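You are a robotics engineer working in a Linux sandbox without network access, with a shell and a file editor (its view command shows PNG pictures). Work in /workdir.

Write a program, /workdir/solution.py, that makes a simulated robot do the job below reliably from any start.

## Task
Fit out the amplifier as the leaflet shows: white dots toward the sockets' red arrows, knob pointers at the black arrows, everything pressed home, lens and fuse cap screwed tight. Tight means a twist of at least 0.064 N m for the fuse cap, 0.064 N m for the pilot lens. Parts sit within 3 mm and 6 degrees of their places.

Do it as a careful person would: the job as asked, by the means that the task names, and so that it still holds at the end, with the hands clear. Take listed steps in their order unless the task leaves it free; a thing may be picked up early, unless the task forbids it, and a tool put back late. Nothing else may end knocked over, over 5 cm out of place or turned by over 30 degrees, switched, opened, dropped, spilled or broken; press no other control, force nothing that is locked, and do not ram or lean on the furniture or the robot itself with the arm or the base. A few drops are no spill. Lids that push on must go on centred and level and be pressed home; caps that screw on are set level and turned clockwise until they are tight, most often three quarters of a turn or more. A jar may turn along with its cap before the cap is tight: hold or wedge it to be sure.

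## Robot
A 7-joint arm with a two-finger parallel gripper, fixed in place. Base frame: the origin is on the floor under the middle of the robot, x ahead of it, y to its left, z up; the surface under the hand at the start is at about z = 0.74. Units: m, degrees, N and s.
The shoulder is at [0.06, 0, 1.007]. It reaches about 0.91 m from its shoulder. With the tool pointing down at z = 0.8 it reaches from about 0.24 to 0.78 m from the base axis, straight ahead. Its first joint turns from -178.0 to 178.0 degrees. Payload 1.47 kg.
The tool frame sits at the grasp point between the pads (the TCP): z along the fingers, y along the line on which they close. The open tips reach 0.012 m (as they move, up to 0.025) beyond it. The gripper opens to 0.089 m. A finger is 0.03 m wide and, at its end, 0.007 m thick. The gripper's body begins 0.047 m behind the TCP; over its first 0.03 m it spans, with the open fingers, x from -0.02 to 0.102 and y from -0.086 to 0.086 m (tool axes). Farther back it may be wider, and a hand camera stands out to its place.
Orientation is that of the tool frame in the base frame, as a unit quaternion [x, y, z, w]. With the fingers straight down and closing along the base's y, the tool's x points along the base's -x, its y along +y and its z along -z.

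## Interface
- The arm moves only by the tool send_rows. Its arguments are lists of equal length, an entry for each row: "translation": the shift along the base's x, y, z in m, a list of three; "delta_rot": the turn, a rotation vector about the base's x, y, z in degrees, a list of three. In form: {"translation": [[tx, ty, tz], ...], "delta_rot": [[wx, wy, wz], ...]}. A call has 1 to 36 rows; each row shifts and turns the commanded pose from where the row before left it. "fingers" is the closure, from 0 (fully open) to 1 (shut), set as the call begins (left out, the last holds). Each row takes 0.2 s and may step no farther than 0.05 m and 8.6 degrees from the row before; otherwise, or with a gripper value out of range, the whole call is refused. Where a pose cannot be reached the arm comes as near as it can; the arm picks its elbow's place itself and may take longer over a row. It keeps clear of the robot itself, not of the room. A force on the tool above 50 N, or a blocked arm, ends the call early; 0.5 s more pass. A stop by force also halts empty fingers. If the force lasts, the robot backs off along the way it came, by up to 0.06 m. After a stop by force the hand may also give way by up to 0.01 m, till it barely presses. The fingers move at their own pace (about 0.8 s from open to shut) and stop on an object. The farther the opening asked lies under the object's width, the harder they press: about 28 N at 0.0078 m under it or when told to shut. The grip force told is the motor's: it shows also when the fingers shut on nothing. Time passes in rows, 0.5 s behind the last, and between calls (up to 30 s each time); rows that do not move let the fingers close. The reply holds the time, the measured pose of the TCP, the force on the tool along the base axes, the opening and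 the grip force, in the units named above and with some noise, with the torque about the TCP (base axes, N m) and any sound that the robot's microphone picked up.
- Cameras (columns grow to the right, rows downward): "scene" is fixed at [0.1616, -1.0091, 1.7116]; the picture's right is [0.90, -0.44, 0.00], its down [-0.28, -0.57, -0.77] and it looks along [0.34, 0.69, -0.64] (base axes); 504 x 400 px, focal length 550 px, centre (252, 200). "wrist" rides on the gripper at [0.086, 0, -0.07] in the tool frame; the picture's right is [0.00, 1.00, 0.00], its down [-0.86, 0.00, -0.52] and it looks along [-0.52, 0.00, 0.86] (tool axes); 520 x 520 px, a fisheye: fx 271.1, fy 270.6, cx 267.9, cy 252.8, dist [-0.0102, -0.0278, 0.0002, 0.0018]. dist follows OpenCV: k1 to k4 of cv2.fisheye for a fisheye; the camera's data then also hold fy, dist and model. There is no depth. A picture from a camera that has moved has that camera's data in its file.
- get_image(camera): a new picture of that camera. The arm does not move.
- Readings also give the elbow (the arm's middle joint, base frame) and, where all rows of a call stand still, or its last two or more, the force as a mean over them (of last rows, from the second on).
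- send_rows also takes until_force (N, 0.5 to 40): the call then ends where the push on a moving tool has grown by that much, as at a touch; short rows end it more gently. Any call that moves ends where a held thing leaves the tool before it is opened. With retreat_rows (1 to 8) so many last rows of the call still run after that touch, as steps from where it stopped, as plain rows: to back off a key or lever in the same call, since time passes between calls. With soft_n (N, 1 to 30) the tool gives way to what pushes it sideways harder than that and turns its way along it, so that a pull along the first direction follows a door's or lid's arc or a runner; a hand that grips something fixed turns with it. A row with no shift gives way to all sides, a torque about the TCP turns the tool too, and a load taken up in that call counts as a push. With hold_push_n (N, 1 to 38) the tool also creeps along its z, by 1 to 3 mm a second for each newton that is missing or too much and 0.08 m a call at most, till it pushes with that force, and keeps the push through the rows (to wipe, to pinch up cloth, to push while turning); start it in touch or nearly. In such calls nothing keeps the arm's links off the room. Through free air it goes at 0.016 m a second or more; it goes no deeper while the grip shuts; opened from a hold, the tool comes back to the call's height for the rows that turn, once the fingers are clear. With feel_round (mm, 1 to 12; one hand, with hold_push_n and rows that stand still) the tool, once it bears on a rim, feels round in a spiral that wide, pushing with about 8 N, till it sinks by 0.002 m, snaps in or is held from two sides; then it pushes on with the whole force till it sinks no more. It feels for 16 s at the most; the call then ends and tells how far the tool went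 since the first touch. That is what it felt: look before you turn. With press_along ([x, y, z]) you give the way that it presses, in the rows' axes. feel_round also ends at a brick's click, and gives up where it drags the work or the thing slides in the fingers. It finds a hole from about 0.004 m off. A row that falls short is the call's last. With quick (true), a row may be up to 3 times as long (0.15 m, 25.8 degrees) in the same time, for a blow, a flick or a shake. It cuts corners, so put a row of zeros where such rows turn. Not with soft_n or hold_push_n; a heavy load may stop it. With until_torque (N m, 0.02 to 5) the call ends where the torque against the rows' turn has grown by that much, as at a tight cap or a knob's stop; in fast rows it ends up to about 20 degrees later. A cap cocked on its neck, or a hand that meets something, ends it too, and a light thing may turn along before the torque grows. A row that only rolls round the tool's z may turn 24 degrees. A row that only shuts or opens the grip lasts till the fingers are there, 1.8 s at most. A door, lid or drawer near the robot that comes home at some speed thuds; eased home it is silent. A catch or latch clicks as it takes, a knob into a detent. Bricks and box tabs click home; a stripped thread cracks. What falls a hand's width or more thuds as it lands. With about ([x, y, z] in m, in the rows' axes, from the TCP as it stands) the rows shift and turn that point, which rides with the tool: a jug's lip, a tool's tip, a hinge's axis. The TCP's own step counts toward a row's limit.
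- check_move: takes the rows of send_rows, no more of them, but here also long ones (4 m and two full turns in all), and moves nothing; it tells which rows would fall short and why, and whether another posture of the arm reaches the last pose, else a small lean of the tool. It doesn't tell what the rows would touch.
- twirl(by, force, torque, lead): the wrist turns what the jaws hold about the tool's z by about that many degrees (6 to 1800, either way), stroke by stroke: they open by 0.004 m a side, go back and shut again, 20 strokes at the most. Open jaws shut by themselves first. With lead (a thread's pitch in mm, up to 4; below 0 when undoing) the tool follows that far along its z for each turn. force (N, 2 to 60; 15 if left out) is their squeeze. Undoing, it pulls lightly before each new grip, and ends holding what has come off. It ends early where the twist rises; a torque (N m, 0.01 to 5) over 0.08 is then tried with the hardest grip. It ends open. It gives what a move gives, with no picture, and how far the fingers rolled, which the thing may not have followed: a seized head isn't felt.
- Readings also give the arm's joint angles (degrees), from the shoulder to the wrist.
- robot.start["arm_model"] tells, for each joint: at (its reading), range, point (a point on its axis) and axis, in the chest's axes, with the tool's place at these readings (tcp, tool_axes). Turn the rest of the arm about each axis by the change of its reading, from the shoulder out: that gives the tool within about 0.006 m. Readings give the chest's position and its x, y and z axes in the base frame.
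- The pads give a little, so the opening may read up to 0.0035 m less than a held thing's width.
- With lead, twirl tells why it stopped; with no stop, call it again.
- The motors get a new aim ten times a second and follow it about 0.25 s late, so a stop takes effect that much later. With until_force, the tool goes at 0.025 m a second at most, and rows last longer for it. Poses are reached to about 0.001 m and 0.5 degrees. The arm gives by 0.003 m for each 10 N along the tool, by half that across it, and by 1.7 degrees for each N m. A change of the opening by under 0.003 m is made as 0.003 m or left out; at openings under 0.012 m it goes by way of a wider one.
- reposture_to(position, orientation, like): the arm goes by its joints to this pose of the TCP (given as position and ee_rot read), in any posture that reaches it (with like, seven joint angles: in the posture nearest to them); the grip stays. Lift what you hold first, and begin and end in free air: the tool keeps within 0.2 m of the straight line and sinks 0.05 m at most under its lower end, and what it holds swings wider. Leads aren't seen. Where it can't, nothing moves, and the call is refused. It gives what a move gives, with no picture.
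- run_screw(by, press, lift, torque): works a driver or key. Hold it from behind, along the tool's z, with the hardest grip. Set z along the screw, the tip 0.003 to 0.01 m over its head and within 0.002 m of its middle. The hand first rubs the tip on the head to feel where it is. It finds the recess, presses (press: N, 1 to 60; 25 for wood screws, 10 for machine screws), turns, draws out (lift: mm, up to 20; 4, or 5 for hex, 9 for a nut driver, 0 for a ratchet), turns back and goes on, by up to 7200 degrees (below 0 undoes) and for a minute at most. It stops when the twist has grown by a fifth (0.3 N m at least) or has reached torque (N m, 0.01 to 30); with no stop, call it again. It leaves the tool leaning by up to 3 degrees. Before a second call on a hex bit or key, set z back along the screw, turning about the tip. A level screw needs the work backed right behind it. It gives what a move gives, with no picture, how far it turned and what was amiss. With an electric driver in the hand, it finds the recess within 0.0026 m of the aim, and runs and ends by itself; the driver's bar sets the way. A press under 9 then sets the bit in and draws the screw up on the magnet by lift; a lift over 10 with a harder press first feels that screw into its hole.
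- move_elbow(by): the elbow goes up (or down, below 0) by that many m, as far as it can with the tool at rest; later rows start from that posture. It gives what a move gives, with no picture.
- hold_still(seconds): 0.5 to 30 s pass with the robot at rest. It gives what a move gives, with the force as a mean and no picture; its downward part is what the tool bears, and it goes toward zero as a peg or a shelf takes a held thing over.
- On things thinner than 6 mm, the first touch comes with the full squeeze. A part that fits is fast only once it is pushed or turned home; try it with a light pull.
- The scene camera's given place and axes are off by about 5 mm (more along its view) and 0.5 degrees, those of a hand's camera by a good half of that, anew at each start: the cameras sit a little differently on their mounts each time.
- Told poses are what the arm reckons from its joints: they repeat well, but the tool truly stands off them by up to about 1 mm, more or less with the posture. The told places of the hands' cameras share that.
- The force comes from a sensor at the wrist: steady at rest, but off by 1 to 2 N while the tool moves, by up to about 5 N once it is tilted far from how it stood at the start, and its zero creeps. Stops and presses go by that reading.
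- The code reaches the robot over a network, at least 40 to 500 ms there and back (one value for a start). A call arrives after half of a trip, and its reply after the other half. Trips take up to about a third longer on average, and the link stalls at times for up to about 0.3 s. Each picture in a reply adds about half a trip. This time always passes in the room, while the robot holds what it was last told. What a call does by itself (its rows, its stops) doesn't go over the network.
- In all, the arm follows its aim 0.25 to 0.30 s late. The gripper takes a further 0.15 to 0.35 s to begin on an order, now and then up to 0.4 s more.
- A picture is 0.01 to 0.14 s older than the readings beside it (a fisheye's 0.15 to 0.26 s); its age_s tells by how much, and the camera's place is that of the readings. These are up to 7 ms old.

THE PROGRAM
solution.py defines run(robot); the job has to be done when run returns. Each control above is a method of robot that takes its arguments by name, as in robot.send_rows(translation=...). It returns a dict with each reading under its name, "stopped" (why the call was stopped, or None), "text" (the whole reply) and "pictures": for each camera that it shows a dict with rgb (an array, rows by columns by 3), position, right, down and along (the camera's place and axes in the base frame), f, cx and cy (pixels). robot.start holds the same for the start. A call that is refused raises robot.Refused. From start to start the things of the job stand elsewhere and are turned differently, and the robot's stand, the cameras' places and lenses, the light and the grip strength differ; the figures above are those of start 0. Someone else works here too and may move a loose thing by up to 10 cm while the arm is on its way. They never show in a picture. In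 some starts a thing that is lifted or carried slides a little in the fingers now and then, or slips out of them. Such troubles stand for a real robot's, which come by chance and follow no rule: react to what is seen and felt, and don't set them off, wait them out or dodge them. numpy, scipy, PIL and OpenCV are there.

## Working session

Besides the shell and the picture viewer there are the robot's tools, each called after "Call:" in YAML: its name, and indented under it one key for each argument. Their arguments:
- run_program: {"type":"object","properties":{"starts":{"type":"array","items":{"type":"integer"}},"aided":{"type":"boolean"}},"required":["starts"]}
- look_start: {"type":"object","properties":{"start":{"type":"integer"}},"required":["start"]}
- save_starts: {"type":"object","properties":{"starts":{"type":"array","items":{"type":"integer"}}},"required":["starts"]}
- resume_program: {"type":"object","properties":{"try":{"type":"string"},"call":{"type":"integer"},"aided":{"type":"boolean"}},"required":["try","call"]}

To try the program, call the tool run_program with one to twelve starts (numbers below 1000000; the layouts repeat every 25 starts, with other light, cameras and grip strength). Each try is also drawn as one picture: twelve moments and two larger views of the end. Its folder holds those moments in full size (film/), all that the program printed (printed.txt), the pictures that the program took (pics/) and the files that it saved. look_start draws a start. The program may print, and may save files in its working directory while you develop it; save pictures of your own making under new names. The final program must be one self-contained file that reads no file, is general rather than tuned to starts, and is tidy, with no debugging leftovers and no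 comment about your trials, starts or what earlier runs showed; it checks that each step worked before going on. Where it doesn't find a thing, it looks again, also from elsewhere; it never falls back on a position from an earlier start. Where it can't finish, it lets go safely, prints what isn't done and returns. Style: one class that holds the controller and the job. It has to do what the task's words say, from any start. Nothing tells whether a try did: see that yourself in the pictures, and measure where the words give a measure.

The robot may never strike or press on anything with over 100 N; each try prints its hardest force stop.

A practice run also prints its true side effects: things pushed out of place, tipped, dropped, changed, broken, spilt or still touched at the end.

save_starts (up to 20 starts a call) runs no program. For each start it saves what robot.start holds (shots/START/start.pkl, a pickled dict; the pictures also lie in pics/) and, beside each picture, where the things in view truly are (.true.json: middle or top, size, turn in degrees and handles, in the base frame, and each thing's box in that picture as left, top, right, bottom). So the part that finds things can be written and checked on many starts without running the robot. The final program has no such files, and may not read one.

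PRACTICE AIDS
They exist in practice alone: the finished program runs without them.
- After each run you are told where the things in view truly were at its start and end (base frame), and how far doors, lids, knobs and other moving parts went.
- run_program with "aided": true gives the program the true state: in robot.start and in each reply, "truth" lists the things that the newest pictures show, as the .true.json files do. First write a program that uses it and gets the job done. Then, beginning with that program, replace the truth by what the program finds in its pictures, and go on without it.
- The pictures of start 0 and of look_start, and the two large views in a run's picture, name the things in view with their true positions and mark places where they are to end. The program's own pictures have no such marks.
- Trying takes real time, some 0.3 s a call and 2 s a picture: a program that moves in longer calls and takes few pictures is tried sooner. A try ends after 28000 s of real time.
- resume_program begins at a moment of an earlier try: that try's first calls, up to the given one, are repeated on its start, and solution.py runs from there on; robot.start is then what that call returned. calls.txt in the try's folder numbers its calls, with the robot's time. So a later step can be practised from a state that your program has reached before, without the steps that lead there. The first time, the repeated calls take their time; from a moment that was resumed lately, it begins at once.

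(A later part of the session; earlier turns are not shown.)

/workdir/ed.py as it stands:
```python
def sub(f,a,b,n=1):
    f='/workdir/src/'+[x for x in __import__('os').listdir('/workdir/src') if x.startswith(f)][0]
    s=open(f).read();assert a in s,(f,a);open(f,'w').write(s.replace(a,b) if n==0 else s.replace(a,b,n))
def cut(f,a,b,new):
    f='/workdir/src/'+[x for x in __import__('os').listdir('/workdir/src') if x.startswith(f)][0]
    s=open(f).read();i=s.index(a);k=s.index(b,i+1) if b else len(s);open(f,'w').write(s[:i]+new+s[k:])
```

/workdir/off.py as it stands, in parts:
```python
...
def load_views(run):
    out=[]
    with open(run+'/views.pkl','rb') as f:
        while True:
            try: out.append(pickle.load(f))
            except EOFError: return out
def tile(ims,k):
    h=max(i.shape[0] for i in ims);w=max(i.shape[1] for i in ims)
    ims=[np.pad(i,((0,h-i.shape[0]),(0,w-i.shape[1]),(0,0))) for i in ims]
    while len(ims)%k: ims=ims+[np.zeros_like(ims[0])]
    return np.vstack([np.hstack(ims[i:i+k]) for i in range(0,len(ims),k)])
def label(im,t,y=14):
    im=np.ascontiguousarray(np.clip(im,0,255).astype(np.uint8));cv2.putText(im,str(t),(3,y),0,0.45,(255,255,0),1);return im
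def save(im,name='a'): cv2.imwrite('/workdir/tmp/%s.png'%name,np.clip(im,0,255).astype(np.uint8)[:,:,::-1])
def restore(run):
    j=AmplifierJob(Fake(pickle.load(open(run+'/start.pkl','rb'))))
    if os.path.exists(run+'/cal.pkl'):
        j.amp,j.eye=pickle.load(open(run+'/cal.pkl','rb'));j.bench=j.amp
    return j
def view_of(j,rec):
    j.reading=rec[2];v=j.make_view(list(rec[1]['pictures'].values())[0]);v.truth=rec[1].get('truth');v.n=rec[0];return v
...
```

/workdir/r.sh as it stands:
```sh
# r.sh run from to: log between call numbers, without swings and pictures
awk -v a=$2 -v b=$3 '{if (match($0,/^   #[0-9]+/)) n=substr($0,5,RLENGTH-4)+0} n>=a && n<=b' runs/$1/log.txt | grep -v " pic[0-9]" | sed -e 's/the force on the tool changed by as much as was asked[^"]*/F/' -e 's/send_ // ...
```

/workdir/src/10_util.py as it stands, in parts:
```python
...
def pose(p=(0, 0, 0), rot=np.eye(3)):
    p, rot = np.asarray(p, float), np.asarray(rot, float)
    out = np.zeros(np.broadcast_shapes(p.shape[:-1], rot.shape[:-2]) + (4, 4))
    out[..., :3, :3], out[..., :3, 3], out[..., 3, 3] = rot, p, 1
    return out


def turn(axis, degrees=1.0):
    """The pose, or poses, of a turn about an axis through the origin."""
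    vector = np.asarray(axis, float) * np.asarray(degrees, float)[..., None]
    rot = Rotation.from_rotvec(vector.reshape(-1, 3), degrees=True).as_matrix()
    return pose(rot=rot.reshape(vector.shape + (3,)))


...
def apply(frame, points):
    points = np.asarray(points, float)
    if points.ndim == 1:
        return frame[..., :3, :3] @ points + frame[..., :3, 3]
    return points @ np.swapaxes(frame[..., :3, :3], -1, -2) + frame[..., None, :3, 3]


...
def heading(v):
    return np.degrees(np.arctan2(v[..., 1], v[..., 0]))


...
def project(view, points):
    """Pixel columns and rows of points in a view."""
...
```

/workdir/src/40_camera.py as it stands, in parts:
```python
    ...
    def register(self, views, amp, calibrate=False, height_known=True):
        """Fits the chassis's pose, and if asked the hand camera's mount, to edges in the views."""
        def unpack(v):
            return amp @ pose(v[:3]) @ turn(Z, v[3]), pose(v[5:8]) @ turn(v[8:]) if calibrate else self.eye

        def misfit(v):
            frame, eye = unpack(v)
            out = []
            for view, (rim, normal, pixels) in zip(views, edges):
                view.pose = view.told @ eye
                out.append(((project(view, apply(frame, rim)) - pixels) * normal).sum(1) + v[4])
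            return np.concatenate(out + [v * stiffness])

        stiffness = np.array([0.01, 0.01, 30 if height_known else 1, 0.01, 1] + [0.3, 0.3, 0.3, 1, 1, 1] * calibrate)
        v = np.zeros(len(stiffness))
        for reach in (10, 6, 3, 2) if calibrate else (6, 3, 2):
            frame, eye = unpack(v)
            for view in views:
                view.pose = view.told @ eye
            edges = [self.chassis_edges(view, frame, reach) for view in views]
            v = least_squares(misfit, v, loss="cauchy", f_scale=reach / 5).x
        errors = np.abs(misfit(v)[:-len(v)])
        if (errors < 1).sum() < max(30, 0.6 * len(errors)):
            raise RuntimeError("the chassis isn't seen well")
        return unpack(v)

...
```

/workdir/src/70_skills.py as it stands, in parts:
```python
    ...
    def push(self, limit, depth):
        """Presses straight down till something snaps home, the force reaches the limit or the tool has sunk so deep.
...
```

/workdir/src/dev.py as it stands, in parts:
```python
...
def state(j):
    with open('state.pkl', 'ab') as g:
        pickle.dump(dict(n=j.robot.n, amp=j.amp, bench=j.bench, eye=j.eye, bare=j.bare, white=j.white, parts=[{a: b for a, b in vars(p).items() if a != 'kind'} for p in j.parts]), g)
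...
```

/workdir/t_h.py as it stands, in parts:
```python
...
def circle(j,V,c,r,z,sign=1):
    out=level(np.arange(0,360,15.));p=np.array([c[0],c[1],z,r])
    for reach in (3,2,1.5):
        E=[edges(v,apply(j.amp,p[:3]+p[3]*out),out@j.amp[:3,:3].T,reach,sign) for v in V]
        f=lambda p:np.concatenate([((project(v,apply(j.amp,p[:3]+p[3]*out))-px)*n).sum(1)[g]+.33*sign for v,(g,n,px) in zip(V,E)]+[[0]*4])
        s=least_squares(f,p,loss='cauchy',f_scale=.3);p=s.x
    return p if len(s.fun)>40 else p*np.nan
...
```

Call:
run_program:
  starts: [0,1,2,3,4,5,6,8,9,11]
  aided: true

```text
start 0: the program ran to its end; ended at 216 s after 124 calls; force stops 0; side effects: none; picture: runs/023_start0/film.png
truly, at the start (base frame, m): plug-in capacitor middle [0.704, 0.145, 0.765], turned 27.0 degrees; rectifier valve middle [0.696, 0.062, 0.766], turned 23.0 degrees; preamp valve middle [0.756, 0.225, 0.762], turned -95.0 degrees; preamp valve middle [0.658, 0.264, 0.763], turned -31.0 degrees; power valve middle [0.706, -0.017, 0.763], turned 64.0 degrees; power valve middle [0.555, -0.245, 0.794], turned -80.0 degrees; valve shield middle [0.524, 0.308, 0.768], turned 122.0 degrees; valve shield middle [0.674, 0.337, 0.766], turned 123.0 degrees; valve guard middle [0.686, -0.322, 0.77], turned -60.0 degrees; fuse cap middle [0.526, -0.304, 0.76], turned 91.0 degrees; pilot lens middle [0.515, -0.381, 0.753], turned -43.0 degrees; pointer knob middle [0.55, 0.19, 0.756], turned -65.0 degrees; pointer knob middle [0.492, 0.19, 0.756], turned -130.0 degrees; pointer knob middle [0.492, 0.245, 0.756], turned -80.0 degrees; amplifier chassis middle [0.565, -0.02, 0.809], turned -90.0 degrees; brown kit board middle [0.605, -0.02, 0.757], turned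 -90.0 degrees
truly, at the end (base frame, m): cartridge fuse middle [0.49, -0.23, 0.764], turned -90.0 degrees; plug-in capacitor middle [0.704, 0.145, 0.765], turned 27.0 degrees; rectifier valve middle [0.696, 0.062, 0.766], turned 23.0 degrees; preamp valve middle [0.756, 0.225, 0.762], turned -95.0 degrees; preamp valve middle [0.658, 0.264, 0.763], turned -31.0 degrees; power valve middle [0.706, -0.017, 0.763], turned 64.0 degrees; power valve middle [0.555, -0.245, 0.794], turned -80.0 degrees; valve shield middle [0.524, 0.308, 0.768], turned 122.0 degrees; valve shield middle [0.674, 0.337, 0.766], turned 123.0 degrees; valve guard middle [0.686, -0.322, 0.77], turned -60.0 degrees; fuse cap middle [0.526, -0.304, 0.76], turned 91.0 degrees; pilot lens middle [0.515, -0.381, 0.753], turned -43.0 degrees; pointer knob middle [0.55, 0.19, 0.756], turned -65.0 degrees; pointer knob middle [0.492, 0.19, 0.756], turned -130.0 degrees; pointer knob middle [0.492, 0.245, 0.756], turned -80.0 degrees; amplifier chassis middle [0.565, -0.02, 0.809], turned -90.0 degrees
no way to take the rectifier; trying again
no way to take the rectifier; trying again
no way to take the rectifier; trying again
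no way to take the rectifier; trying again
no way to take the rectifier; trying again
no way to take the rectifier; trying again
not done: rectifier, capacitor, preamp valve, preamp valve, power valve, power valve, shield, shield, guard, fuse, lens, fuse cap, knob, knob, knob

start 1: the program ran to its end; ended at 465 s after 222 calls; force stops 0; side effects: none; picture: runs/023_start1/film.png
truly, at the start (base frame, m): plug-in capacitor middle [0.795, -0.005, 0.756], turned -56.0 degrees; rectifier valve middle [0.726, -0.204, 0.766], turned -10.0 degrees; preamp valve middle [0.723, -0.08, 0.763], turned 104.0 degrees; preamp valve middle [0.521, 0.037, 0.763], turned -176.0 degrees; power valve middle [0.733, -0.394, 0.763], turned -145.0 degrees; power valve middle [0.369, -0.544, 0.755], turned -131.0 degrees; valve shield middle [0.52, 0.142, 0.766], turned 97.0 degrees; valve shield middle [0.651, 0.142, 0.766], turned 85.0 degrees; valve guard middle [0.64, -0.525, 0.798], turned 0.0 degrees; fuse cap middle [0.525, -0.465, 0.76], turned -145.0 degrees; pilot lens middle [0.518, -0.556, 0.757], turned -38.0 degrees; pointer knob middle [0.55, -0.01, 0.756], turned -65.0 degrees; pointer knob middle [0.445, 0.002, 0.753], turned 156.0 degrees; pointer knob middle [0.458, 0.099, 0.756], turned -119.0 degrees
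truly, at the end (base frame, m): plug-in capacitor middle [0.794, -0.004, 0.756], turned -53.0 degrees; rectifier valve middle [0.627, -0.252, 0.855], turned -89.0 degrees; preamp valve middle [0.723, -0.08, 0.763], turned 104.0 degrees; preamp valve middle [0.521, 0.038, 0.763], turned -176.0 degrees; power valve middle [0.733, -0.394, 0.763], turned -145.0 degrees; power valve middle [0.369, -0.544, 0.755], turned -131.0 degrees; valve shield middle [0.603, 0.153, 0.764], turned -170.0 degrees; valve shield middle [0.649, 0.143, 0.765], turned 126.0 degrees; valve guard middle [0.64, -0.525, 0.798], turned 0.0 degrees; fuse cap middle [0.525, -0.465, 0.76], turned -145.0 degrees; pilot lens middle [0.518, -0.556, 0.757], turned -38.0 degrees; pointer knob middle [0.55, -0.01, 0.756], turned -65.0 degrees; pointer knob middle [0.445, 0.002, 0.753], turned 156.0 degrees; pointer knob middle [0.458, 0.099, 0.756], turned -119.0 degrees; amplifier chassis middle [0.565, -0.22, 0.809], turned -90.0 degrees; brown kit board middle [0.605, -0.22, 0.757], turned -90.0 degrees
no way to take the capacitor; trying again
no way to take the capacitor; trying again
no way to take the capacitor; trying again
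no way to take the capacitor; trying again
no way to take the capacitor; trying again
no way to take the capacitor; trying again
not done: capacitor, preamp valve, preamp valve, power valve, power valve, shield, shield, guard, fuse, lens, fuse cap, knob, knob, knob

start 2: the program ran to its end; ended at 625 s after 370 calls; force stops 0; side effects: none; picture: runs/023_start2/film.png
truly, at the start (base frame, m): plug-in capacitor middle [0.65, 0.244, 0.765], turned -116.0 degrees; rectifier valve middle [0.772, -0.187, 0.766], turned -59.0 degrees; preamp valve middle [0.691, 0.175, 0.763], turned -76.0 degrees; preamp valve middle [0.649, 0.317, 0.763], turned 74.0 degrees; power valve middle [0.754, -0.126, 0.763], turned 148.0 degrees; power valve middle [0.593, -0.272, 0.763], turned 63.0 degrees; valve shield middle [0.565, 0.288, 0.768], turned -112.0 degrees; valve shield middle [0.77, 0.265, 0.768], turned -121.0 degrees; valve guard middle [0.69, -0.325, 0.798], turned 0.0 degrees; fuse cap middle [0.567, -0.33, 0.76], turned -5.0 degrees; pilot lens middle [0.576, -0.403, 0.75], turned 165.0 degrees; pointer knob middle [0.589, 0.218, 0.756], turned -74.0 degrees; pointer knob middle [0.532, 0.226, 0.756], turned -144.0 degrees; pointer knob middle [0.497, 0.28, 0.753], turned 21.0 degrees
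truly, at the end (base frame, m): cartridge fuse middle [0.54, -0.23, 0.764], turned -90.0 degrees; plug-in capacitor middle [0.677, 0.012, 0.845], turned -89.0 degrees; rectifier valve middle [0.677, -0.052, 0.855], turned -90.0 degrees; preamp valve middle [0.691, 0.175, 0.763], turned -76.0 degrees; preamp valve middle [0.607, 0.105, 0.84], turned -90.0 degrees; power valve middle [0.755, -0.126, 0.763], turned 148.0 degrees; power valve middle [0.593, -0.272, 0.763], turned 65.0 degrees; valve shield middle [0.565, 0.288, 0.768], turned -112.0 degrees; valve shield middle [0.77, 0.265, 0.768], turned -121.0 degrees; valve guard middle [0.69, -0.325, 0.798], turned 0.0 degrees; fuse cap middle [0.567, -0.33, 0.76], turned -5.0 degrees; pilot lens middle [0.576, -0.403, 0.75], turned 165.0 degrees; pointer knob middle [0.589, 0.218, 0.756], turned -74.0 degrees; pointer knob middle [0.532, 0.226, 0.756], turned -144.0 degrees; pointer knob middle [0.497, 0.28, 0.753], turned 20.0 degrees; amplifier chassis middle [0.615, -0.02, 0.809], turned -90.0 degrees
no way to take the preamp valve; trying again
no way to take the preamp valve; trying again
no way to take the preamp valve; trying again
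no way to take the preamp valve; trying again
no way to take the preamp valve; trying again
no way to take the preamp valve; trying again
no way to take the preamp valve; trying again
no way to take the preamp valve; trying again
not done: preamp valve, power valve, power valve, shield, shield, guard, fuse, lens, fuse cap, knob, knob, knob

start 3: the program ran to its end; ended at 212 s after 138 calls; force stops 0; side effects: none; picture: runs/023_start3/film.png
truly, at the start (base frame, m): cartridge fuse middle [0.54, -0.38, 0.764], turned -90.0 degrees; plug-in capacitor middle [0.77, -0.022, 0.765], turned 23.0 degrees; rectifier valve middle [0.786, -0.284, 0.766], turned 136.0 degrees; preamp valve middle [0.695, 0.028, 0.763], turned 80.0 degrees; preamp valve middle [0.703, 0.143, 0.763], turned 170.0 degrees; power valve middle [0.767, -0.107, 0.763], turned -96.0 degrees; power valve middle [0.536, -0.347, 0.763], turned 84.0 degrees; valve shield middle [0.5, 0.308, 0.76], turned 106.0 degrees; valve shield middle [0.798, 0.145, 0.767], turned 118.0 degrees; valve guard middle [0.69, -0.475, 0.798], turned 0.0 degrees; fuse cap middle [0.554, -0.424, 0.76], turned 20.0 degrees; pilot lens middle [0.504, -0.523, 0.754], turned 133.0 degrees; pointer knob middle [0.612, 0.019, 0.756], turned 65.0 degrees; pointer knob middle [0.527, 0.021, 0.756], turned 43.0 degrees; pointer knob middle [0.577, 0.08, 0.756], turned 61.0 degrees; amplifier chassis middle [0.615, -0.17, 0.809], turned -90.0 degrees
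truly, at the end (base frame, m): cartridge fuse middle [0.54, -0.38, 0.764], turned -90.0 degrees; plug-in capacitor middle [0.77, -0.022, 0.765], turned 23.0 degrees; rectifier valve middle [0.821, -0.353, 0.758], turned 8.0 degrees; preamp valve middle [0.695, 0.028, 0.763], turned 81.0 degrees; preamp valve middle [0.703, 0.143, 0.763], turned 171.0 degrees; power valve middle [0.767, -0.107, 0.763], turned -96.0 degrees; power valve middle [0.536, -0.347, 0.763], turned 84.0 degrees; valve shield middle [0.5, 0.308, 0.76], turned 106.0 degrees; valve shield middle [0.798, 0.145, 0.767], turned 118.0 degrees; valve guard middle [0.69, -0.475, 0.798], turned 0.0 degrees; fuse cap middle [0.554, -0.424, 0.76], turned 20.0 degrees; pilot lens middle [0.504, -0.523, 0.754], turned 132.0 degrees; pointer knob middle [0.527, 0.021, 0.756], turned 43.0 degrees; pointer knob middle [0.577, 0.08, 0.756], turned 61.0 degrees; amplifier chassis middle [0.615, -0.17, 0.809], turned -90.0 degrees; brown kit board middle [0.655, -0.17, 0.757], turned -90.0 degrees
a move was stopped: the held thing left the tool; the commanded pose is now the measured one; trying again
no way to take the rectifier; trying again
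no way to take the rectifier; trying again
no way to take the rectifier; trying again
no way to take the rectifier; trying again
no way to take the rectifier; trying again
not done: rectifier, capacitor, preamp valve, preamp valve, power valve, power valve, shield, shield, guard, fuse, lens, fuse cap, knob, knob, knob

start 4: the program ran to its end; ended at 1949 s after 1011 calls; force stops 0; side effects: none; picture: runs/023_start4/film.png
truly, at the start (base frame, m): plug-in capacitor middle [0.811, 0.116, 0.757], turned 66.0 degrees; rectifier valve middle [0.727, -0.27, 0.766], turned -46.0 degrees; preamp valve middle [0.707, -0.049, 0.763], turned -7.0 degrees; preamp valve middle [0.47, 0.116, 0.763], turned -152.0 degrees; power valve middle [0.58, -0.495, 0.763], turned -67.0 degrees; power valve middle [0.444, -0.475, 0.761], turned -108.0 degrees; valve shield middle [0.563, 0.101, 0.768], turned -126.0 degrees; valve shield middle [0.697, 0.119, 0.767], turned 154.0 degrees; valve guard middle [0.64, -0.525, 0.798], turned 0.0 degrees; fuse cap middle [0.49, -0.48, 0.76], turned -90.0 degrees; pilot lens middle [0.492, -0.622, 0.75], turned 174.0 degrees; pointer knob middle [0.538, 0.032, 0.756], turned 62.0 degrees; pointer knob middle [0.476, -0.019, 0.756], turned 16.0 degrees; pointer knob middle [0.469, 0.047, 0.756], turned 10.0 degrees; amplifier chassis middle [0.565, -0.22, 0.809], turned -90.0 degrees
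truly, at the end (base frame, m): cartridge fuse middle [0.49, -0.43, 0.764], turned -90.0 degrees; plug-in capacitor middle [0.627, -0.188, 0.845], turned -85.0 degrees; rectifier valve middle [0.627, -0.252, 0.855], turned -89.0 degrees; preamp valve middle [0.557, -0.095, 0.84], turned -90.0 degrees; preamp valve middle [0.557, -0.158, 0.84], turned -92.0 degrees; power valve middle [0.557, -0.32, 0.85], turned -92.0 degrees; power valve middle [0.557, -0.266, 0.85], turned -90.0 degrees; valve shield middle [0.557, -0.095, 0.843], turned -111.0 degrees; valve shield middle [0.31, -0.505, 0.759], turned 120.0 degrees; valve guard middle [0.37, -0.19, 0.807], turned -90.0 degrees; fuse cap middle [0.486, -0.533, 0.76], turned -86.0 degrees; pilot lens middle [0.492, -0.622, 0.75], turned 174.0 degrees; pointer knob middle [0.538, 0.032, 0.756], turned 62.0 degrees; pointer knob middle [0.476, -0.019, 0.756], turned 16.0 degrees; pointer knob middle [0.469, 0.047, 0.756], turned 10.0 degrees; amplifier chassis middle [0.565, -0.22, 0.809], turned -90.0 degrees
the guard has been moved; trying again
the guard has been moved; trying again
a move was stopped: the held thing left the tool; the commanded pose is now the measured one; trying again
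the shield has been moved; trying again
the shield has been moved; trying again
the shield has been moved; trying again
the shield wasn't found; trying again
the shield has been moved; trying again
the shield wasn't found; trying again
not done: shield, guard, fuse, lens, fuse cap, knob, knob, knob

start 5: the program ran to its end; ended at 1553 s after 859 calls; force stops 0; side effects: none; picture: runs/023_start5/film.png
truly, at the start (base frame, m): plug-in capacitor middle [0.585, 0.258, 0.765], turned -179.0 degrees; rectifier valve middle [0.706, -0.214, 0.766], turned 163.0 degrees; preamp valve middle [0.65, 0.241, 0.763], turned 65.0 degrees; preamp valve middle [0.687, 0.274, 0.763], turned 165.0 degrees; power valve middle [0.689, -0.149, 0.763], turned -174.0 degrees; power valve middle [0.529, -0.228, 0.763], turned 126.0 degrees; valve shield middle [0.699, 0.326, 0.767], turned -115.0 degrees; valve shield middle [0.42, 0.485, 0.76], turned 105.0 degrees; valve guard middle [0.61, -0.33, 0.77], turned 7.0 degrees; fuse cap middle [0.464, -0.283, 0.76], turned -176.0 degrees; pilot lens middle [0.403, -0.273, 0.75], turned 35.0 degrees; pointer knob middle [0.537, 0.184, 0.756], turned -93.0 degrees; pointer knob middle [0.441, 0.109, 0.749], turned 178.0 degrees; pointer knob middle [0.492, 0.245, 0.756], turned -80.0 degrees; amplifier chassis middle [0.565, -0.02, 0.809], turned -90.0 degrees; brown kit board middle [0.605, -0.02, 0.757], turned -90.0 degrees
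truly, at the end (base frame, m): cartridge fuse middle [0.49, -0.23, 0.764], turned -90.0 degrees; plug-in capacitor middle [0.627, 0.012, 0.845], turned -92.0 degrees; rectifier valve middle [0.627, -0.052, 0.855], turned -88.0 degrees; preamp valve middle [0.557, 0.105, 0.84], turned -90.0 degrees; preamp valve middle [0.557, 0.042, 0.84], turned -86.0 degrees; power valve middle [0.557, -0.066, 0.85], turned -93.0 degrees; power valve middle [0.551, -0.212, 0.763], turned 119.0 degrees; valve shield middle [0.699, 0.327, 0.767], turned -115.0 degrees; valve shield middle [0.42, 0.485, 0.76], turned 105.0 degrees; valve guard middle [0.61, -0.33, 0.77], turned 7.0 degrees; fuse cap middle [0.464, -0.283, 0.76], turned -176.0 degrees; pilot lens middle [0.403, -0.273, 0.75], turned 35.0 degrees; pointer knob middle [0.537, 0.184, 0.756], turned -93.0 degrees; pointer knob middle [0.441, 0.109, 0.749], turned 178.0 degrees; pointer knob middle [0.492, 0.245, 0.756], turned -80.0 degrees; amplifier chassis middle [0.565, -0.02, 0.809], turned -90.0 degrees
the capacitor slipped out of the fingers; trying again
the fingers met something on their way to the capacitor; trying again
the fingers met something on their way to the capacitor; trying again
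the capacitor didn't go into its place; trying again
the preamp valve has been moved; trying again
no way to take the power valve; trying again
no way to take the power valve; trying again
no way to take the power valve; trying again
no way to take the power valve; trying again
no way to take the power valve; trying again
no way to take the power valve; trying again
no way to take the power valve; trying again
no way to take the power valve; trying again
not done: power valve, shield, shield, guard, fuse, lens, fuse cap, knob, knob, knob

start 6: the program ran to its end; ended at 1029 s after 614 calls; force stops 0; side effects: none; picture: runs/023_start6/film.png
truly, at the start (base frame, m): plug-in capacitor middle [0.743, 0.197, 0.764], turned -144.0 degrees; rectifier valve middle [0.715, -0.019, 0.766], turned -144.0 degrees; preamp valve middle [0.729, 0.141, 0.763], turned 5.0 degrees; preamp valve middle [0.712, 0.36, 0.755], turned 116.0 degrees; power valve middle [0.642, -0.213, 0.763], turned -94.0 degrees; power valve middle [0.455, -0.283, 0.762], turned 114.0 degrees; valve shield middle [0.549, 0.258, 0.768], turned -135.0 degrees; valve shield middle [0.735, 0.265, 0.767], turned -109.0 degrees; valve guard middle [0.64, -0.325, 0.798], turned 0.0 degrees; fuse cap middle [0.51, -0.28, 0.76], turned -54.0 degrees; pilot lens middle [0.462, -0.351, 0.757], turned -150.0 degrees; pointer knob middle [0.55, 0.19, 0.756], turned -65.0 degrees; pointer knob middle [0.492, 0.19, 0.756], turned -130.0 degrees; pointer knob middle [0.458, 0.29, 0.756], turned 74.0 degrees; amplifier chassis middle [0.565, -0.02, 0.809], turned -90.0 degrees; brown kit board middle [0.605, -0.02, 0.757], turned -90.0 degrees
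truly, at the end (base frame, m): cartridge fuse middle [0.49, -0.23, 0.764], turned -90.0 degrees; plug-in capacitor middle [0.627, 0.012, 0.845], turned -87.0 degrees; rectifier valve middle [0.627, -0.052, 0.855], turned -87.0 degrees; preamp valve middle [0.557, 0.042, 0.84], turned -90.0 degrees; preamp valve middle [0.557, 0.105, 0.84], turned -90.0 degrees; power valve middle [0.642, -0.213, 0.763], turned -94.0 degrees; power valve middle [0.455, -0.283, 0.762], turned 114.0 degrees; valve shield middle [0.549, 0.258, 0.768], turned -135.0 degrees; valve shield middle [0.735, 0.265, 0.767], turned -109.0 degrees; valve guard middle [0.64, -0.325, 0.798], turned 0.0 degrees; fuse cap middle [0.51, -0.28, 0.76], turned -54.0 degrees; pilot lens middle [0.462, -0.351, 0.757], turned -150.0 degrees; pointer knob middle [0.55, 0.19, 0.756], turned -65.0 degrees; pointer knob middle [0.492, 0.19, 0.756], turned -130.0 degrees; pointer knob middle [0.458, 0.29, 0.756], turned 74.0 degrees; amplifier chassis middle [0.565, -0.02, 0.809], turned -90.0 degrees
the preamp valve isn't home; trying again
the preamp valve didn't come free; trying again
the preamp valve has been moved; trying again
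the preamp valve isn't home; trying again
the preamp valve isn't home; trying again
the preamp valve didn't come free; trying again
the preamp valve isn't home; trying again
the preamp valve isn't home; trying again
not done: preamp valve, power valve, power valve, shield, shield, guard, fuse, lens, fuse cap, knob, knob, knob

start 8: the program ran to its end; ended at 1774 s after 890 calls; force stops 0; side effects: none; picture: runs/023_start8/film.png
truly, at the start (base frame, m): plug-in capacitor middle [0.74, 0.231, 0.765], turned 6.0 degrees; rectifier valve middle [0.711, -0.149, 0.766], turned 7.0 degrees; preamp valve middle [0.725, 0.165, 0.763], turned -128.0 degrees; preamp valve middle [0.601, 0.309, 0.763], turned 102.0 degrees; power valve middle [0.655, -0.243, 0.763], turned 166.0 degrees; power valve middle [0.442, -0.315, 0.761], turned -155.0 degrees; valve shield middle [0.531, 0.31, 0.768], turned 77.0 degrees; valve shield middle [0.717, 0.348, 0.759], turned 90.0 degrees; valve guard middle [0.64, -0.325, 0.798], turned 0.0 degrees; fuse cap middle [0.515, -0.334, 0.76], turned 147.0 degrees; pilot lens middle [0.513, -0.383, 0.75], turned -31.0 degrees; pointer knob middle [0.55, 0.19, 0.756], turned -65.0 degrees; pointer knob middle [0.496, 0.207, 0.756], turned -6.0 degrees; pointer knob middle [0.471, 0.305, 0.756], turned -110.0 degrees; amplifier chassis middle [0.565, -0.02, 0.809], turned -90.0 degrees
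truly, at the end (base frame, m): cartridge fuse middle [0.49, -0.23, 0.764], turned -90.0 degrees; plug-in capacitor middle [0.627, 0.012, 0.845], turned -89.0 degrees; rectifier valve middle [0.627, -0.052, 0.855], turned -90.0 degrees; preamp valve middle [0.557, 0.042, 0.84], turned -91.0 degrees; power valve middle [0.557, -0.12, 0.85], turned -90.0 degrees; power valve middle [0.557, -0.066, 0.85], turned -91.0 degrees; valve shield middle [0.557, 0.105, 0.843], turned -68.0 degrees; valve shield middle [0.372, 0.356, 0.759], turned 60.0 degrees; valve guard middle [0.64, -0.325, 0.798], turned 0.0 degrees; fuse cap middle [0.515, -0.334, 0.76], turned 147.0 degrees; pilot lens middle [0.513, -0.383, 0.75], turned -31.0 degrees; pointer knob middle [0.55, 0.19, 0.756], turned -65.0 degrees; pointer knob middle [0.496, 0.207, 0.756], turned -6.0 degrees; pointer knob middle [0.471, 0.305, 0.756], turned -110.0 degrees; amplifier chassis middle [0.565, -0.02, 0.809], turned -90.0 degrees; brown kit board middle [0.605, -0.02, 0.757], turned -90.0 degrees
the preamp valve has been moved; trying again
the guard has been moved; trying again
the guard has been moved; trying again
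the guard has been moved; trying again
the shield wasn't found; trying again
no place for the camera; trying again
no place for the camera; trying again
no place for the camera; trying again
no place for the camera; trying again
no place for the camera; trying again
not done: shield, guard, fuse, lens, fuse cap, knob, knob, knob

start 9: the program ran to its end; ended at 3334 s after 1710 calls; force stops 0; side effects: none; picture: runs/023_start9/film.png
truly, at the start (base frame, m): cartridge fuse middle [0.49, -0.23, 0.764], turned -90.0 degrees; plug-in capacitor middle [0.707, 0.238, 0.765], turned -88.0 degrees; rectifier valve middle [0.703, -0.193, 0.766], turned 123.0 degrees; preamp valve middle [0.623, 0.251, 0.763], turned 68.0 degrees; preamp valve middle [0.638, 0.32, 0.763], turned 28.0 degrees; power valve middle [0.736, 0.0, 0.763], turned 13.0 degrees; power valve middle [0.555, -0.245, 0.794], turned -80.0 degrees; valve shield middle [0.495, 0.291, 0.768], turned -88.0 degrees; valve shield middle [0.56, 0.272, 0.768], turned -21.0 degrees; valve guard middle [0.64, -0.325, 0.798], turned 0.0 degrees; fuse cap middle [0.482, -0.316, 0.76], turned -178.0 degrees; pilot lens middle [0.523, -0.4, 0.749], turned -132.0 degrees; pointer knob middle [0.55, 0.19, 0.756], turned -65.0 degrees; pointer knob middle [0.492, 0.19, 0.756], turned -130.0 degrees; pointer knob middle [0.492, 0.245, 0.756], turned -80.0 degrees; amplifier chassis middle [0.565, -0.02, 0.809], turned -90.0 degrees
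truly, at the end (base frame, m): cartridge fuse middle [0.501, -0.138, 0.822], turned 180.0 degrees; plug-in capacitor middle [0.627, 0.011, 0.845], turned -88.0 degrees; rectifier valve middle [0.627, -0.053, 0.855], turned -90.0 degrees; preamp valve middle [0.557, 0.041, 0.84], turned -91.0 degrees; preamp valve middle [0.557, 0.104, 0.84], turned -90.0 degrees; power valve middle [0.557, -0.121, 0.85], turned -90.0 degrees; power valve middle [0.557, -0.067, 0.85], turned -90.0 degrees; valve shield middle [0.557, 0.104, 0.843], turned -113.0 degrees; valve shield middle [0.557, 0.041, 0.843], turned 48.0 degrees; valve guard middle [0.557, -0.094, 0.855], turned 90.0 degrees; fuse cap middle [0.482, -0.316, 0.76], turned -178.0 degrees; pilot lens middle [0.501, -0.075, 0.817], turned -90.0 degrees; pointer knob middle [0.55, 0.19, 0.756], turned -65.0 degrees; pointer knob middle [0.492, 0.19, 0.756], turned -130.0 degrees; pointer knob middle [0.492, 0.245, 0.756], turned -80.0 degrees; amplifier chassis middle [0.565, -0.021, 0.809], turned -90.0 degrees
the preamp valve didn't go into its place; trying again
the shield wasn't found; trying again
the shield wasn't found; trying again
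the shield wasn't found; trying again
the lens wasn't found; trying again
the lens wasn't found; trying again
the lens isn't down on its seat; trying again
the lens didn't come free; trying again
the lens didn't come free; trying again
the lens didn't come free; trying again
not done: lens, fuse cap, knob, knob, knob

start 11: the program ran to its end; ended at 670 s after 413 calls; force stops 0; side effects: none; picture: runs/023_start11/film.png
truly, at the start (base frame, m): plug-in capacitor middle [0.7, 0.205, 0.789], turned -102.0 degrees; rectifier valve middle [0.727, -0.099, 0.766], turned 147.0 degrees; preamp valve middle [0.707, 0.118, 0.763], turned -154.0 degrees; preamp valve middle [0.668, 0.264, 0.763], turned -79.0 degrees; power valve middle [0.634, -0.199, 0.763], turned 84.0 degrees; power valve middle [0.537, -0.212, 0.763], turned 109.0 degrees; valve shield middle [0.559, 0.247, 0.768], turned 152.0 degrees; valve shield middle [0.694, 0.328, 0.767], turned 76.0 degrees; valve guard middle [0.681, -0.268, 0.783], turned -115.0 degrees; fuse cap middle [0.49, -0.28, 0.76], turned -90.0 degrees; pilot lens middle [0.473, -0.368, 0.757], turned 2.0 degrees; pointer knob middle [0.55, 0.19, 0.756], turned -65.0 degrees; pointer knob middle [0.442, 0.114, 0.749], turned -4.0 degrees; pointer knob middle [0.507, 0.305, 0.756], turned 33.0 degrees
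truly, at the end (base frame, m): plug-in capacitor middle [0.627, 0.012, 0.845], turned -90.0 degrees; rectifier valve middle [0.627, -0.052, 0.855], turned -89.0 degrees; preamp valve middle [0.557, 0.105, 0.84], turned -94.0 degrees; preamp valve middle [0.557, 0.042, 0.84], turned -90.0 degrees; power valve middle [0.634, -0.198, 0.763], turned 86.0 degrees; power valve middle [0.538, -0.213, 0.763], turned 109.0 degrees; valve shield middle [0.559, 0.247, 0.768], turned 152.0 degrees; valve shield middle [0.694, 0.328, 0.767], turned 76.0 degrees; valve guard middle [0.681, -0.269, 0.782], turned -115.0 degrees; fuse cap middle [0.369, -0.336, 0.752], turned -75.0 degrees; pilot lens middle [0.473, -0.368, 0.757], turned 2.0 degrees; pointer knob middle [0.55, 0.19, 0.756], turned -65.0 degrees; pointer knob middle [0.442, 0.114, 0.749], turned -4.0 degrees; pointer knob middle [0.507, 0.305, 0.756], turned 33.0 degrees; amplifier chassis middle [0.565, -0.02, 0.809], turned -90.0 degrees; brown kit board middle [0.605, -0.02, 0.757], turned -90.0 degrees
no way to take the power valve; trying again
no way to take the power valve; trying again
no way to take the power valve; trying again
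no way to take the power valve; trying again
no way to take the power valve; trying again
no way to take the power valve; trying again
not done: power valve, power valve, shield, shield, guard, fuse, lens, fuse cap, knob, knob, knob
```

```bash
cd /workdir
for s in 0 1 2 3 4 5 6 8 9 11; do echo "$s $(grep ^CPU runs/023_start$s/log.txt)"; done; grep -h "^< press" runs/023_start*/log.txt | cut -c9-30 | tr '\n' ';'; echo; grep -h "^< end_is" runs/023_start*/log.txt | cut -c17-50 | tr '\n' ';'
```

```text
0 CPU 45.144307763 RSS 321
1 CPU 65.373559254 RSS 323
2 CPU 83.786530043 RSS 320
3 CPU 38.190267053 RSS 322
4 CPU 317.975642897 RSS 436
5 CPU 173.92440243 RSS 319
6 CPU 93.460747575 RSS 320
8 CPU 293.682634903 RSS 435
9 CPU 374.399989348 RSS 441
11 CPU 104.001176685 RSS 357
0.60 set() ;-0.52 set() ;0.69 {'snap'} ;-2.07 set() ;-1.57 {'snap'} ;-2.47 {'snap'} ;-2.67 {'snap'} ;-2.57 {'snap'} ;0.41 set() ;0.61 {'snap'} ;-0.19 {'snap'} ;-0.29 {'snap'} ;-0.62 set() ;0.25 set() ;0.60 {'snap'} ;-0.50 {'snap'} ;-0.50 {'snap'} ;-0.50 {'snap'} ;-0.50 {'snap'} ;-0.40 {'snap'} ;-1.30 {'snap'} ;0.37 set() ;0.80 {'snap'} ;0.00 {'snap'} ;-0.10 {'snap'} ;-0.20 {'snap'} ;-0.30 {'snap'} ;-3.58 set() ;-2.98 {'snap'} ;-3.78 {'snap'} ;-4.18 {'snap'} ;-3.98 {'snap', 'pop'} ;-4.28 {'snap'} ;-4.08 {'snap', 'pop'} ;-4.08 {'snap', 'pop'} ;-4.08 {'snap', 'pop'} ;-1.29 set() ;0.69 {'snap'} ;-0.41 {'snap'} ;-0.41 {'snap'} ;-0.41 {'snap'} ;-0.31 {'snap'} ;-0.51 {'snap'} ;-1.01 {'snap'} ;-2.38 set() ;-1.99 {'snap'} ;-2.79 {'snap'} ;-2.79 {'snap'} ;-2.99 {'snap'} ;-2.89 {'snap'} ;-2.79 {'snap'} ;-3.59 {'snap'} ;-3.39 {'snap'} ;-1.39 {'snap'} ;-2.19 set() ;-2.59 set() ;
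True ratio 4.26 facing 0.78 ;True ratio 7.28 facing 1.00 ;False ratio 0.15 facing 0.79 ;False ratio 0.06 facing 1.00 ;False ratio 0.16 facing 1.00 ;False ratio 0.06 facing 1.00 ;False ratio 0.06 facing 1.00 ;False ratio 0.15 facing 1.00 ;True ratio 2.29 facing 0.78 ;True ratio 9.03 facing 1.00 ;False ratio 0.45 facing 0.78 ;True ratio 2.73 facing 0.77 ;True ratio 9.82 facing 1.00 ;False ratio 0.24 facing 0.79 ;True ratio 12.64 facing 1.00 ;
```

```bash
cd /workdir && grep -n "isn't home" runs/023_start6/log.txt | head -2; grep -B22 -m1 "isn't home" runs/023_start6/log.txt | grep -v "swing\|pic[0-9]" | sed -e 's/the force on the tool changed by as much as was asked[^"]*/F/' -e 's/send_ //' -e 's/  */ /g' | cut -c1-140; grep "^MOVED preamp" runs/023_start6/log.txt
```

```text
300:! push_on the preamp valve isn't home
507:! push_on the preamp valve isn't home
 #255 t461 K[ 60.1 300.3 805.2] F[ 0. -0.2 0.4] w35.6/0 {'until_force': 7} 
 #256 t462 K[ 60.2 300.4 805.6] F[0. 0.3 0.3] w28.4/24 {'fingers': 0.787} 
 #257 t465 K[ 59.6 299.9 846.2] F[-0.4 0. -0.3] w28.4/24 {'until_force': 15} 
 #260 t471 K[ -8.2 124.4 879.6] F[ 0. -0.4 -0.3] w28.4/24 {'until_force': 5} 
 #261 t475 K[ -7.7 124.9 863.3] F[-0.1 -0.7 0.7] w28.4/23 {'until_force': 4} ["stopped in row 18: F"]
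< lower above 1.2 
< seat above 1.2 
 #262 t476 K[ -7.8 124.9 863.2] F[ 0. -0.5 0.3] w36.0/0 {'fingers': 0.596} 
 #263 t478 K[ -7.5 124.4 912.9] F[ 0. -0.5 -0.1] w36.0/0 
 #265 t480 K[ -8.4 124.9 925. ] F[ 0.1 -0.7 -0.1] w0.0/22 {'fingers': 1.0} 
 #266 t482 K[ -8.3 124.6 908.4] F[-0.2 -0.6 0. ] w0.0/22 {'until_force': 5} 
 #267 t488 K[ -8. 125. 896.8] F[ 0.1 -0.1 0.5] w0.0/23 {'until_force': 3} ["stopped in row 25: F"]
 #269 t490 K[ -7.5 125.2 896.7] F[-1.1 -0.2 7.1] w0.0/22 
 #270 t492 K[ -8. 125.4 896.5] F[-0.5 -0.7 13.4] w0.0/22 
 #271 t494 K[ -8.4 125.1 896.4] F[-0.8 -0.1 20.5] w0.0/22 
 #272 t495 K[ -8.9 125. 895.1] F[-0.9 -0.2 25.6] w0.0/22 ['heard: snap']
 #273 t497 K[ -8.8 125. 895.3] F[-1. -0.6 2.2] w0.0/22 
 #274 t498 K[ -8.4 124.9 923.6] F[ 0. -0.6 0.2] w0.0/22 
< press -4.18 {'snap'} 
! push_on the preamp valve isn't home
MOVED preamp valve [-193.7  375.9  752.2] tilt 93 yaw -166.0 call 142
MOVED preamp valve [ 60.4 301.  781.2] tilt 0 yaw 44.0 call 236
MOVED preamp valve [ -6.6 125.  837.2] tilt 0 yaw -90.0 call 279
MOVED preamp valve [ 89.2 272.9 764.2] tilt 103 yaw -175.0 call 369
MOVED preamp valve [136.2 224.9 781.2] tilt 0 yaw -90.0 call 398
MOVED preamp valve [ -6.6  61.9 837.2] tilt 0 yaw -90.0 call 456
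```

```bash
cd /workdir && for s in 0 1 2 3 4 5 6 8 9 11; do echo "$s $(grep -m1 '^< press' runs/023_start$s/log.txt) $(grep ^KIT runs/023_start$s/log.txt) $(grep -m1 "until_force': 3" runs/023_start$s/log.txt | cut -c1-70)"; done; cat > t_cal.py <<'E'
from off import *
for s in sys.argv[1].split(','):
    run=f'runs/023_start{s}';j=restore(run);L=load_views(run);amp,eye=j.amp,j.eye;j.eye=np.eye(4)
    V=[view_of(j,x) for x in L[:5]]
    a,e=j.register(V,pose(amp[:3,3]*[1,1,0])@pose(rot=amp[:3,:3]),True,False)
    a2,e2=j.register(V,pose(amp[:3,3]*[1,1,0])@pose(rot=amp[:3,:3]),True,True)
    print(s,'used',amp[:3,3],eye[:3,3],'free',a[:3,3],e[:3,3],'fixed0',a2[:3,3],e2[:3,3], V[0].fx, V[0].dist)
E
python3 t_cal.py 0,2,6,8,9,11
```

```text
0 < press 0.60 set()  KIT [565.8 -18.2   1.9] 0.32402153236474696    #21 t43 send_ K[ 15.   14.7 828.6] F[0.  0.2 0.5] w0.0/22 {'until_f
1 < press -0.52 set()  KIT [ 565.4 -219.8    0.2] -0.14189523932900944    #23 t47 send_ K[ 15.3  15.1 827.4] F[-0.3  0.3  0.2] w0.0/21 {'unti
2 < press 0.41 set()  KIT [615.1 -21.    0.3] 0.017253671768791425    #21 t37 send_ K[ 15.2  15.2 828.4] F[-0.2 -0.6  0.5] w0.0/21 {'unti
3 < press -0.62 set()  KIT [ 614.6 -169.6    1. ] -0.054417372367784496    #23 t43 send_ K[ 15.4  14.9 827.3] F[-0.1 -0.2  0.7] w0.0/23 {'unti
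4 < press 0.25 set()  KIT [ 565.4 -219.8    0.6] 0.16400548833726597    #24 t54 send_ K[ 14.9  14.9 828.2] F[-0.1 -0.2  0.9] w0.0/20 {'unti
5 < press 0.37 set()  KIT [565.6 -19.3   0.4] 0.078453701284639    #21 t46 send_ K[ 14.7  15.1 828.3] F[-0.1  0.2  0.6] w0.0/23 {'unti
6 < press -3.58 set()  KIT [563.2 -19.9   2.8] -0.04778097174675177    #22 t44 send_ K[ 14.9  15.  824.4] F[ 0.  -0.1  1. ] w0.0/20 {'unti
8 < press -1.29 set()  KIT [565.1 -19.2   0.1] -0.1367476103465112    #21 t40 send_ K[ 14.8  15.  826.7] F[-0.2  0.   0.4] w0.0/23 {'unti
9 < press -2.38 set()  KIT [563.7 -20.7   2.4] -0.23583507406832752    #21 t47 send_ K[ 15.1  15.1 825.6] F[-0.1  0.3  0.9] w0.0/18 {'unti
11 < press -2.07 set()  KIT [564.4 -21.3   2.4] -0.20264135390801039    #21 t40 send_ K[ 15.2  15.2 825.9] F[-0.2  0.1  0.4] w0.0/22 {'unti
0 used [565.8 -18.2   1.9] [-2.   2.1  2.7] free [565.8 -18.2   1.3] [-2.   1.9  3.3] fixed0 [565.9 -18.3   0. ] [-2.   1.2  4.5] 271.1 [-0. -0.  0.  0.]
2 used [615.1 -21.    0.3] [-0.2 -0.4 -0.9] free [615.1 -21.   -0.1] [-0.3 -0.7 -0.6] fixed0 [615.1 -21.   -0. ] [-0.3 -0.6 -0.6] 271.1 [-0. -0.  0.  0.]
6 used [563.2 -19.9   2.8] [-2.6  0.5 -2.2] free [563.2 -19.9   2.8] [-2.6  0.5 -2.2] fixed0 [563.2 -19.9   2.8] [-2.6  0.5 -2.2] 271.1 [-0. -0.  0.  0.]
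8 used [565.1 -19.2   0.1] [ 1.6  1.7 -3.6] free [565.  -19.2   1.4] [ 1.6  2.4 -4.7] fixed0 [565.1 -19.2   0. ] [ 1.6  1.6 -3.4] 271.1 [-0. -0.  0.  0.]
9 used [563.7 -20.7   2.4] [-2.4  0.1 -4.4] free [563.7 -20.7   2.4] [-2.4  0.1 -4.4] fixed0 [563.7 -20.7   2.4] [-2.4  0.1 -4.4] 271.1 [-0. -0.  0.  0.]
11 used [564.4 -21.3   2.4] [0.2 1.2 2.7] free [564.4 -21.3   2.4] [0.2 1.2 2.7] fixed0 [564.4 -21.3   2.4] [0.2 1.2 2.7] 271.1 [-0. -0.  0.  0.]
```

```bash
cd /workdir && cat > tmp/e3.py <<'E'
import sys; sys.path.insert(0,'/workdir')
from ed import *
sub('40','return amp @ pose(v[:3]) @ turn(Z, v[3])','return amp @ pose(v[:3] * [1, 1, not height_known]) @ turn(Z, v[3])')
sub('40','30 if height_known else 1,','1,')
sub('40','        if (errors < 1).sum()','        self.dbg = errors, v\n        if (errors < 1).sum()')
E
python3 tmp/e3.py; cat > t_cal.py <<'E'
from off import *
for s in sys.argv[1].split(','):
    run=f'runs/023_start{s}';j=restore(run);L=load_views(run);amp,eye=j.amp,j.eye;j.eye=np.eye(4)
    V=[view_of(j,x) for x in L[:5]]
    o=[]
    for known in (False,True):
        a,e=j.register(V,pose(amp[:3,3]*[1,1,0])@pose(rot=amp[:3,:3]),True,known);err,v=j.dbg
        o.append('%s %.2f eye%s%s bias %.2f med %.3f n%d'%(a[:3,3],heading(a[:,0]),v[5:8],v[8:],v[4],np.median(err),len(err)))
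    print(s,' | '.join(o))
E
python3 t_cal.py 0,1,2,3,4,5,6,8,9,11
```

```text
0 [565.8 -18.2   1.3] 0.34 eye[-2.   1.9  3.3][-0.1  0.1 -0. ] bias 0.38 med 0.134 n1070 | [565.9 -18.3   0. ] 0.38 eye[-2.   1.2  4.5][-0.1  0.1 -0. ] bias 0.37 med 0.139 n1070
1 [ 565.3 -219.8    0.8] -0.13 eye[ 1.6 -2.4  0.8][-0.1 -0.  -0.2] bias 0.35 med 0.127 n1090 | [ 565.4 -219.8    0. ] -0.15 eye[ 1.7 -3.   1.4][-0.1 -0.1 -0.2] bias 0.34 med 0.138 n1090
2 [615.1 -21.   -0.1] 0.01 eye[-0.3 -0.7 -0.6][-0.3 -0.1 -0.3] bias 0.33 med 0.105 n1083 | [615.1 -21.    0. ] 0.01 eye[-0.3 -0.6 -0.6][-0.3 -0.1 -0.3] bias 0.33 med 0.104 n1083
3 [ 614.6 -169.6    1.1] -0.05 eye[2.2 2.5 1.4][0.  0.2 0.4] bias 0.36 med 0.127 n1085 | [ 614.7 -169.6    0. ] -0.04 eye[2.3 1.9 2.4][-0.   0.2  0.4] bias 0.36 med 0.158 n1085
4 [ 565.4 -219.8    0.4] 0.17 eye[-1.4 -0.5  1.4][-0.  -0.  -0.1] bias 0.40 med 0.136 n1085 | [ 565.5 -219.8    0. ] 0.17 eye[-1.4 -0.7  1.8][-0.1 -0.  -0.1] bias 0.39 med 0.138 n1085
5 [565.6 -19.3   0.1] 0.08 eye[ 2.1 -0.2  0.8][-0.1  0.1 -0.2] bias 0.27 med 0.128 n1082 | [565.6 -19.3   0. ] 0.09 eye[ 2.1 -0.2  0.9][-0.1  0.1 -0.2] bias 0.27 med 0.129 n1082
6 [563.2 -19.9   2.8] -0.05 eye[-2.6  0.5 -2.2][ 0.2 -0.1 -0.3] bias 0.39 med 0.105 n1082 | [563.4 -19.9   0. ] 0.09 eye[-2.6 -1.   0.4][-0.  -0.1 -0.5] bias 0.37 med 0.144 n1082
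8 [565.  -19.2   1.4] -0.15 eye[ 1.6  2.4 -4.7][-0.2  0.2  0.3] bias 0.30 med 0.107 n1082 | [565.1 -19.2   0. ] -0.14 eye[ 1.6  1.6 -3.4][-0.3  0.2  0.3] bias 0.29 med 0.128 n1081
9 [563.7 -20.7   2.4] -0.24 eye[-2.4  0.1 -4.4][ 0.1 -0.1  0.4] bias 0.30 med 0.096 n1084 | [563.8 -20.8   0. ] -0.15 eye[-2.3 -1.3 -2.3][-0.1 -0.   0.3] bias 0.30 med 0.157 n1083
11 [564.4 -21.3   2.4] -0.20 eye[0.2 1.2 2.7][0.  0.  0.1] bias 0.34 med 0.124 n1077 | [564.6 -21.3   0. ] -0.09 eye[0.3 0.  4.9][-0.1  0.1  0. ] bias 0.33 med 0.165 n1077
```

```bash
cd /workdir && cat > t_st.py <<'E'
from off import *
def states(run):
    S=[]
    with open(run+'/state.pkl','rb') as g:
        while True:
            try: S.append(pickle.load(g))
            except EOFError: return S
def at_call(run,n=1e9):
    j=restore(run);s=[x for x in states(run) if x['n']<=n][-1]
    for a in ('amp','bench','eye','bare','white'): setattr(j,a,s[a])
    for p,d in zip(j.parts,s['parts']): vars(p).update(d)
    return j
def last_views(run,j,n=1e9,k=2):
    return [view_of(j,x) for x in load_views(run) if x[0]<=n][-k:]
if __name__=='__main__':
    ims=[]
    for a in sys.argv[1].split(','):
        r,n=a.split(':');run='runs/'+r;j=at_call(run,int(n))
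        for v in last_views(run,j,int(n),int(sys.argv[2]) if len(sys.argv)>2 else 1):
            im=label(v.rgb,'%s #%d'%(r[4:],v.n))
            for p in j.parts:
                if p.at is not None and not p.fitted:
                    for q in project(v,apply(p.at,p.kind.skin)): cv2.circle(im,(int(q[0]),int(q[1])),0,(0,255,0),-1)
            ims.append(im[:440])
    save(tile(ims,3))
E
for s in 0 1 2 3 5 11; do echo "== $s"; grep -E "^(< locate|> make_room|> nudge|< plan_nudge|> take)" runs/023_start$s/log.txt | tail -4 | cut -c1-140; done
```

```text
== 0
< locate . K[132.5  81.1 766. ] tilt 90 head 167.0 q0.74 TRUE d[-1.6 -1.8 -1.9] tilt 86 yaw 23.0 ft [0.739, 0.792] cpu2
> make_room rectifier call 115
> nudge rectifier call 115
< plan_nudge None None
== 1
< locate . K[228.8 216.7 755.7] tilt 90 head -145.1 q0.78 TRUE d[-0.5 -0.2  0.1] tilt 90 yaw -53.0 ft [0.733, 0.779] 
> make_room capacitor call 213
> nudge capacitor call 213
< plan_nudge None None
== 2
< locate . K[ 76.5 194.8 763.1] tilt 93 head 29.6 q0.78 TRUE d[-0.8  1.2 -0.4] tilt 93 yaw -76.0 ft [0.743, 0.783] 
> make_room preamp valve call 361
> nudge preamp valve call 361
< plan_nudge None None
== 3
< locate . K[ 208.4 -185.6  758.2] tilt 85 head -91.7 q0.72 TRUE d[-1.8  2.6 -1.3] tilt 86 yaw 8.0 ft [0.73, 0.786] 
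> make_room rectifier call 129
> nudge rectifier call 129
< plan_nudge None None
== 5
< locate . K[ -13.7 -191.6  762.7] tilt 91 head -144.7 q0.80 TRUE d[-1.3 -1.6 -0.2] tilt 91 yaw 119.0 ft [0.744, 0.782] cpu2
> make_room power valve call 849
> nudge power valve call 849
< plan_nudge None None
== 11
< locate . K[  76.5 -178.6  762.7] tilt 91 head -7.5 q0.69 TRUE d[-6.   2.4 -2.1] tilt 91 yaw 86.0 ft [0.742, 0.784] cpu3
> make_room power valve call 403
> nudge power valve call 403
< plan_nudge None None
```

```bash
cd /workdir && python3 t_st.py 023_start0:115,023_start1:213,023_start2:361,023_start3:129,023_start5:849,023_start11:403
```

```text
(no output)
```

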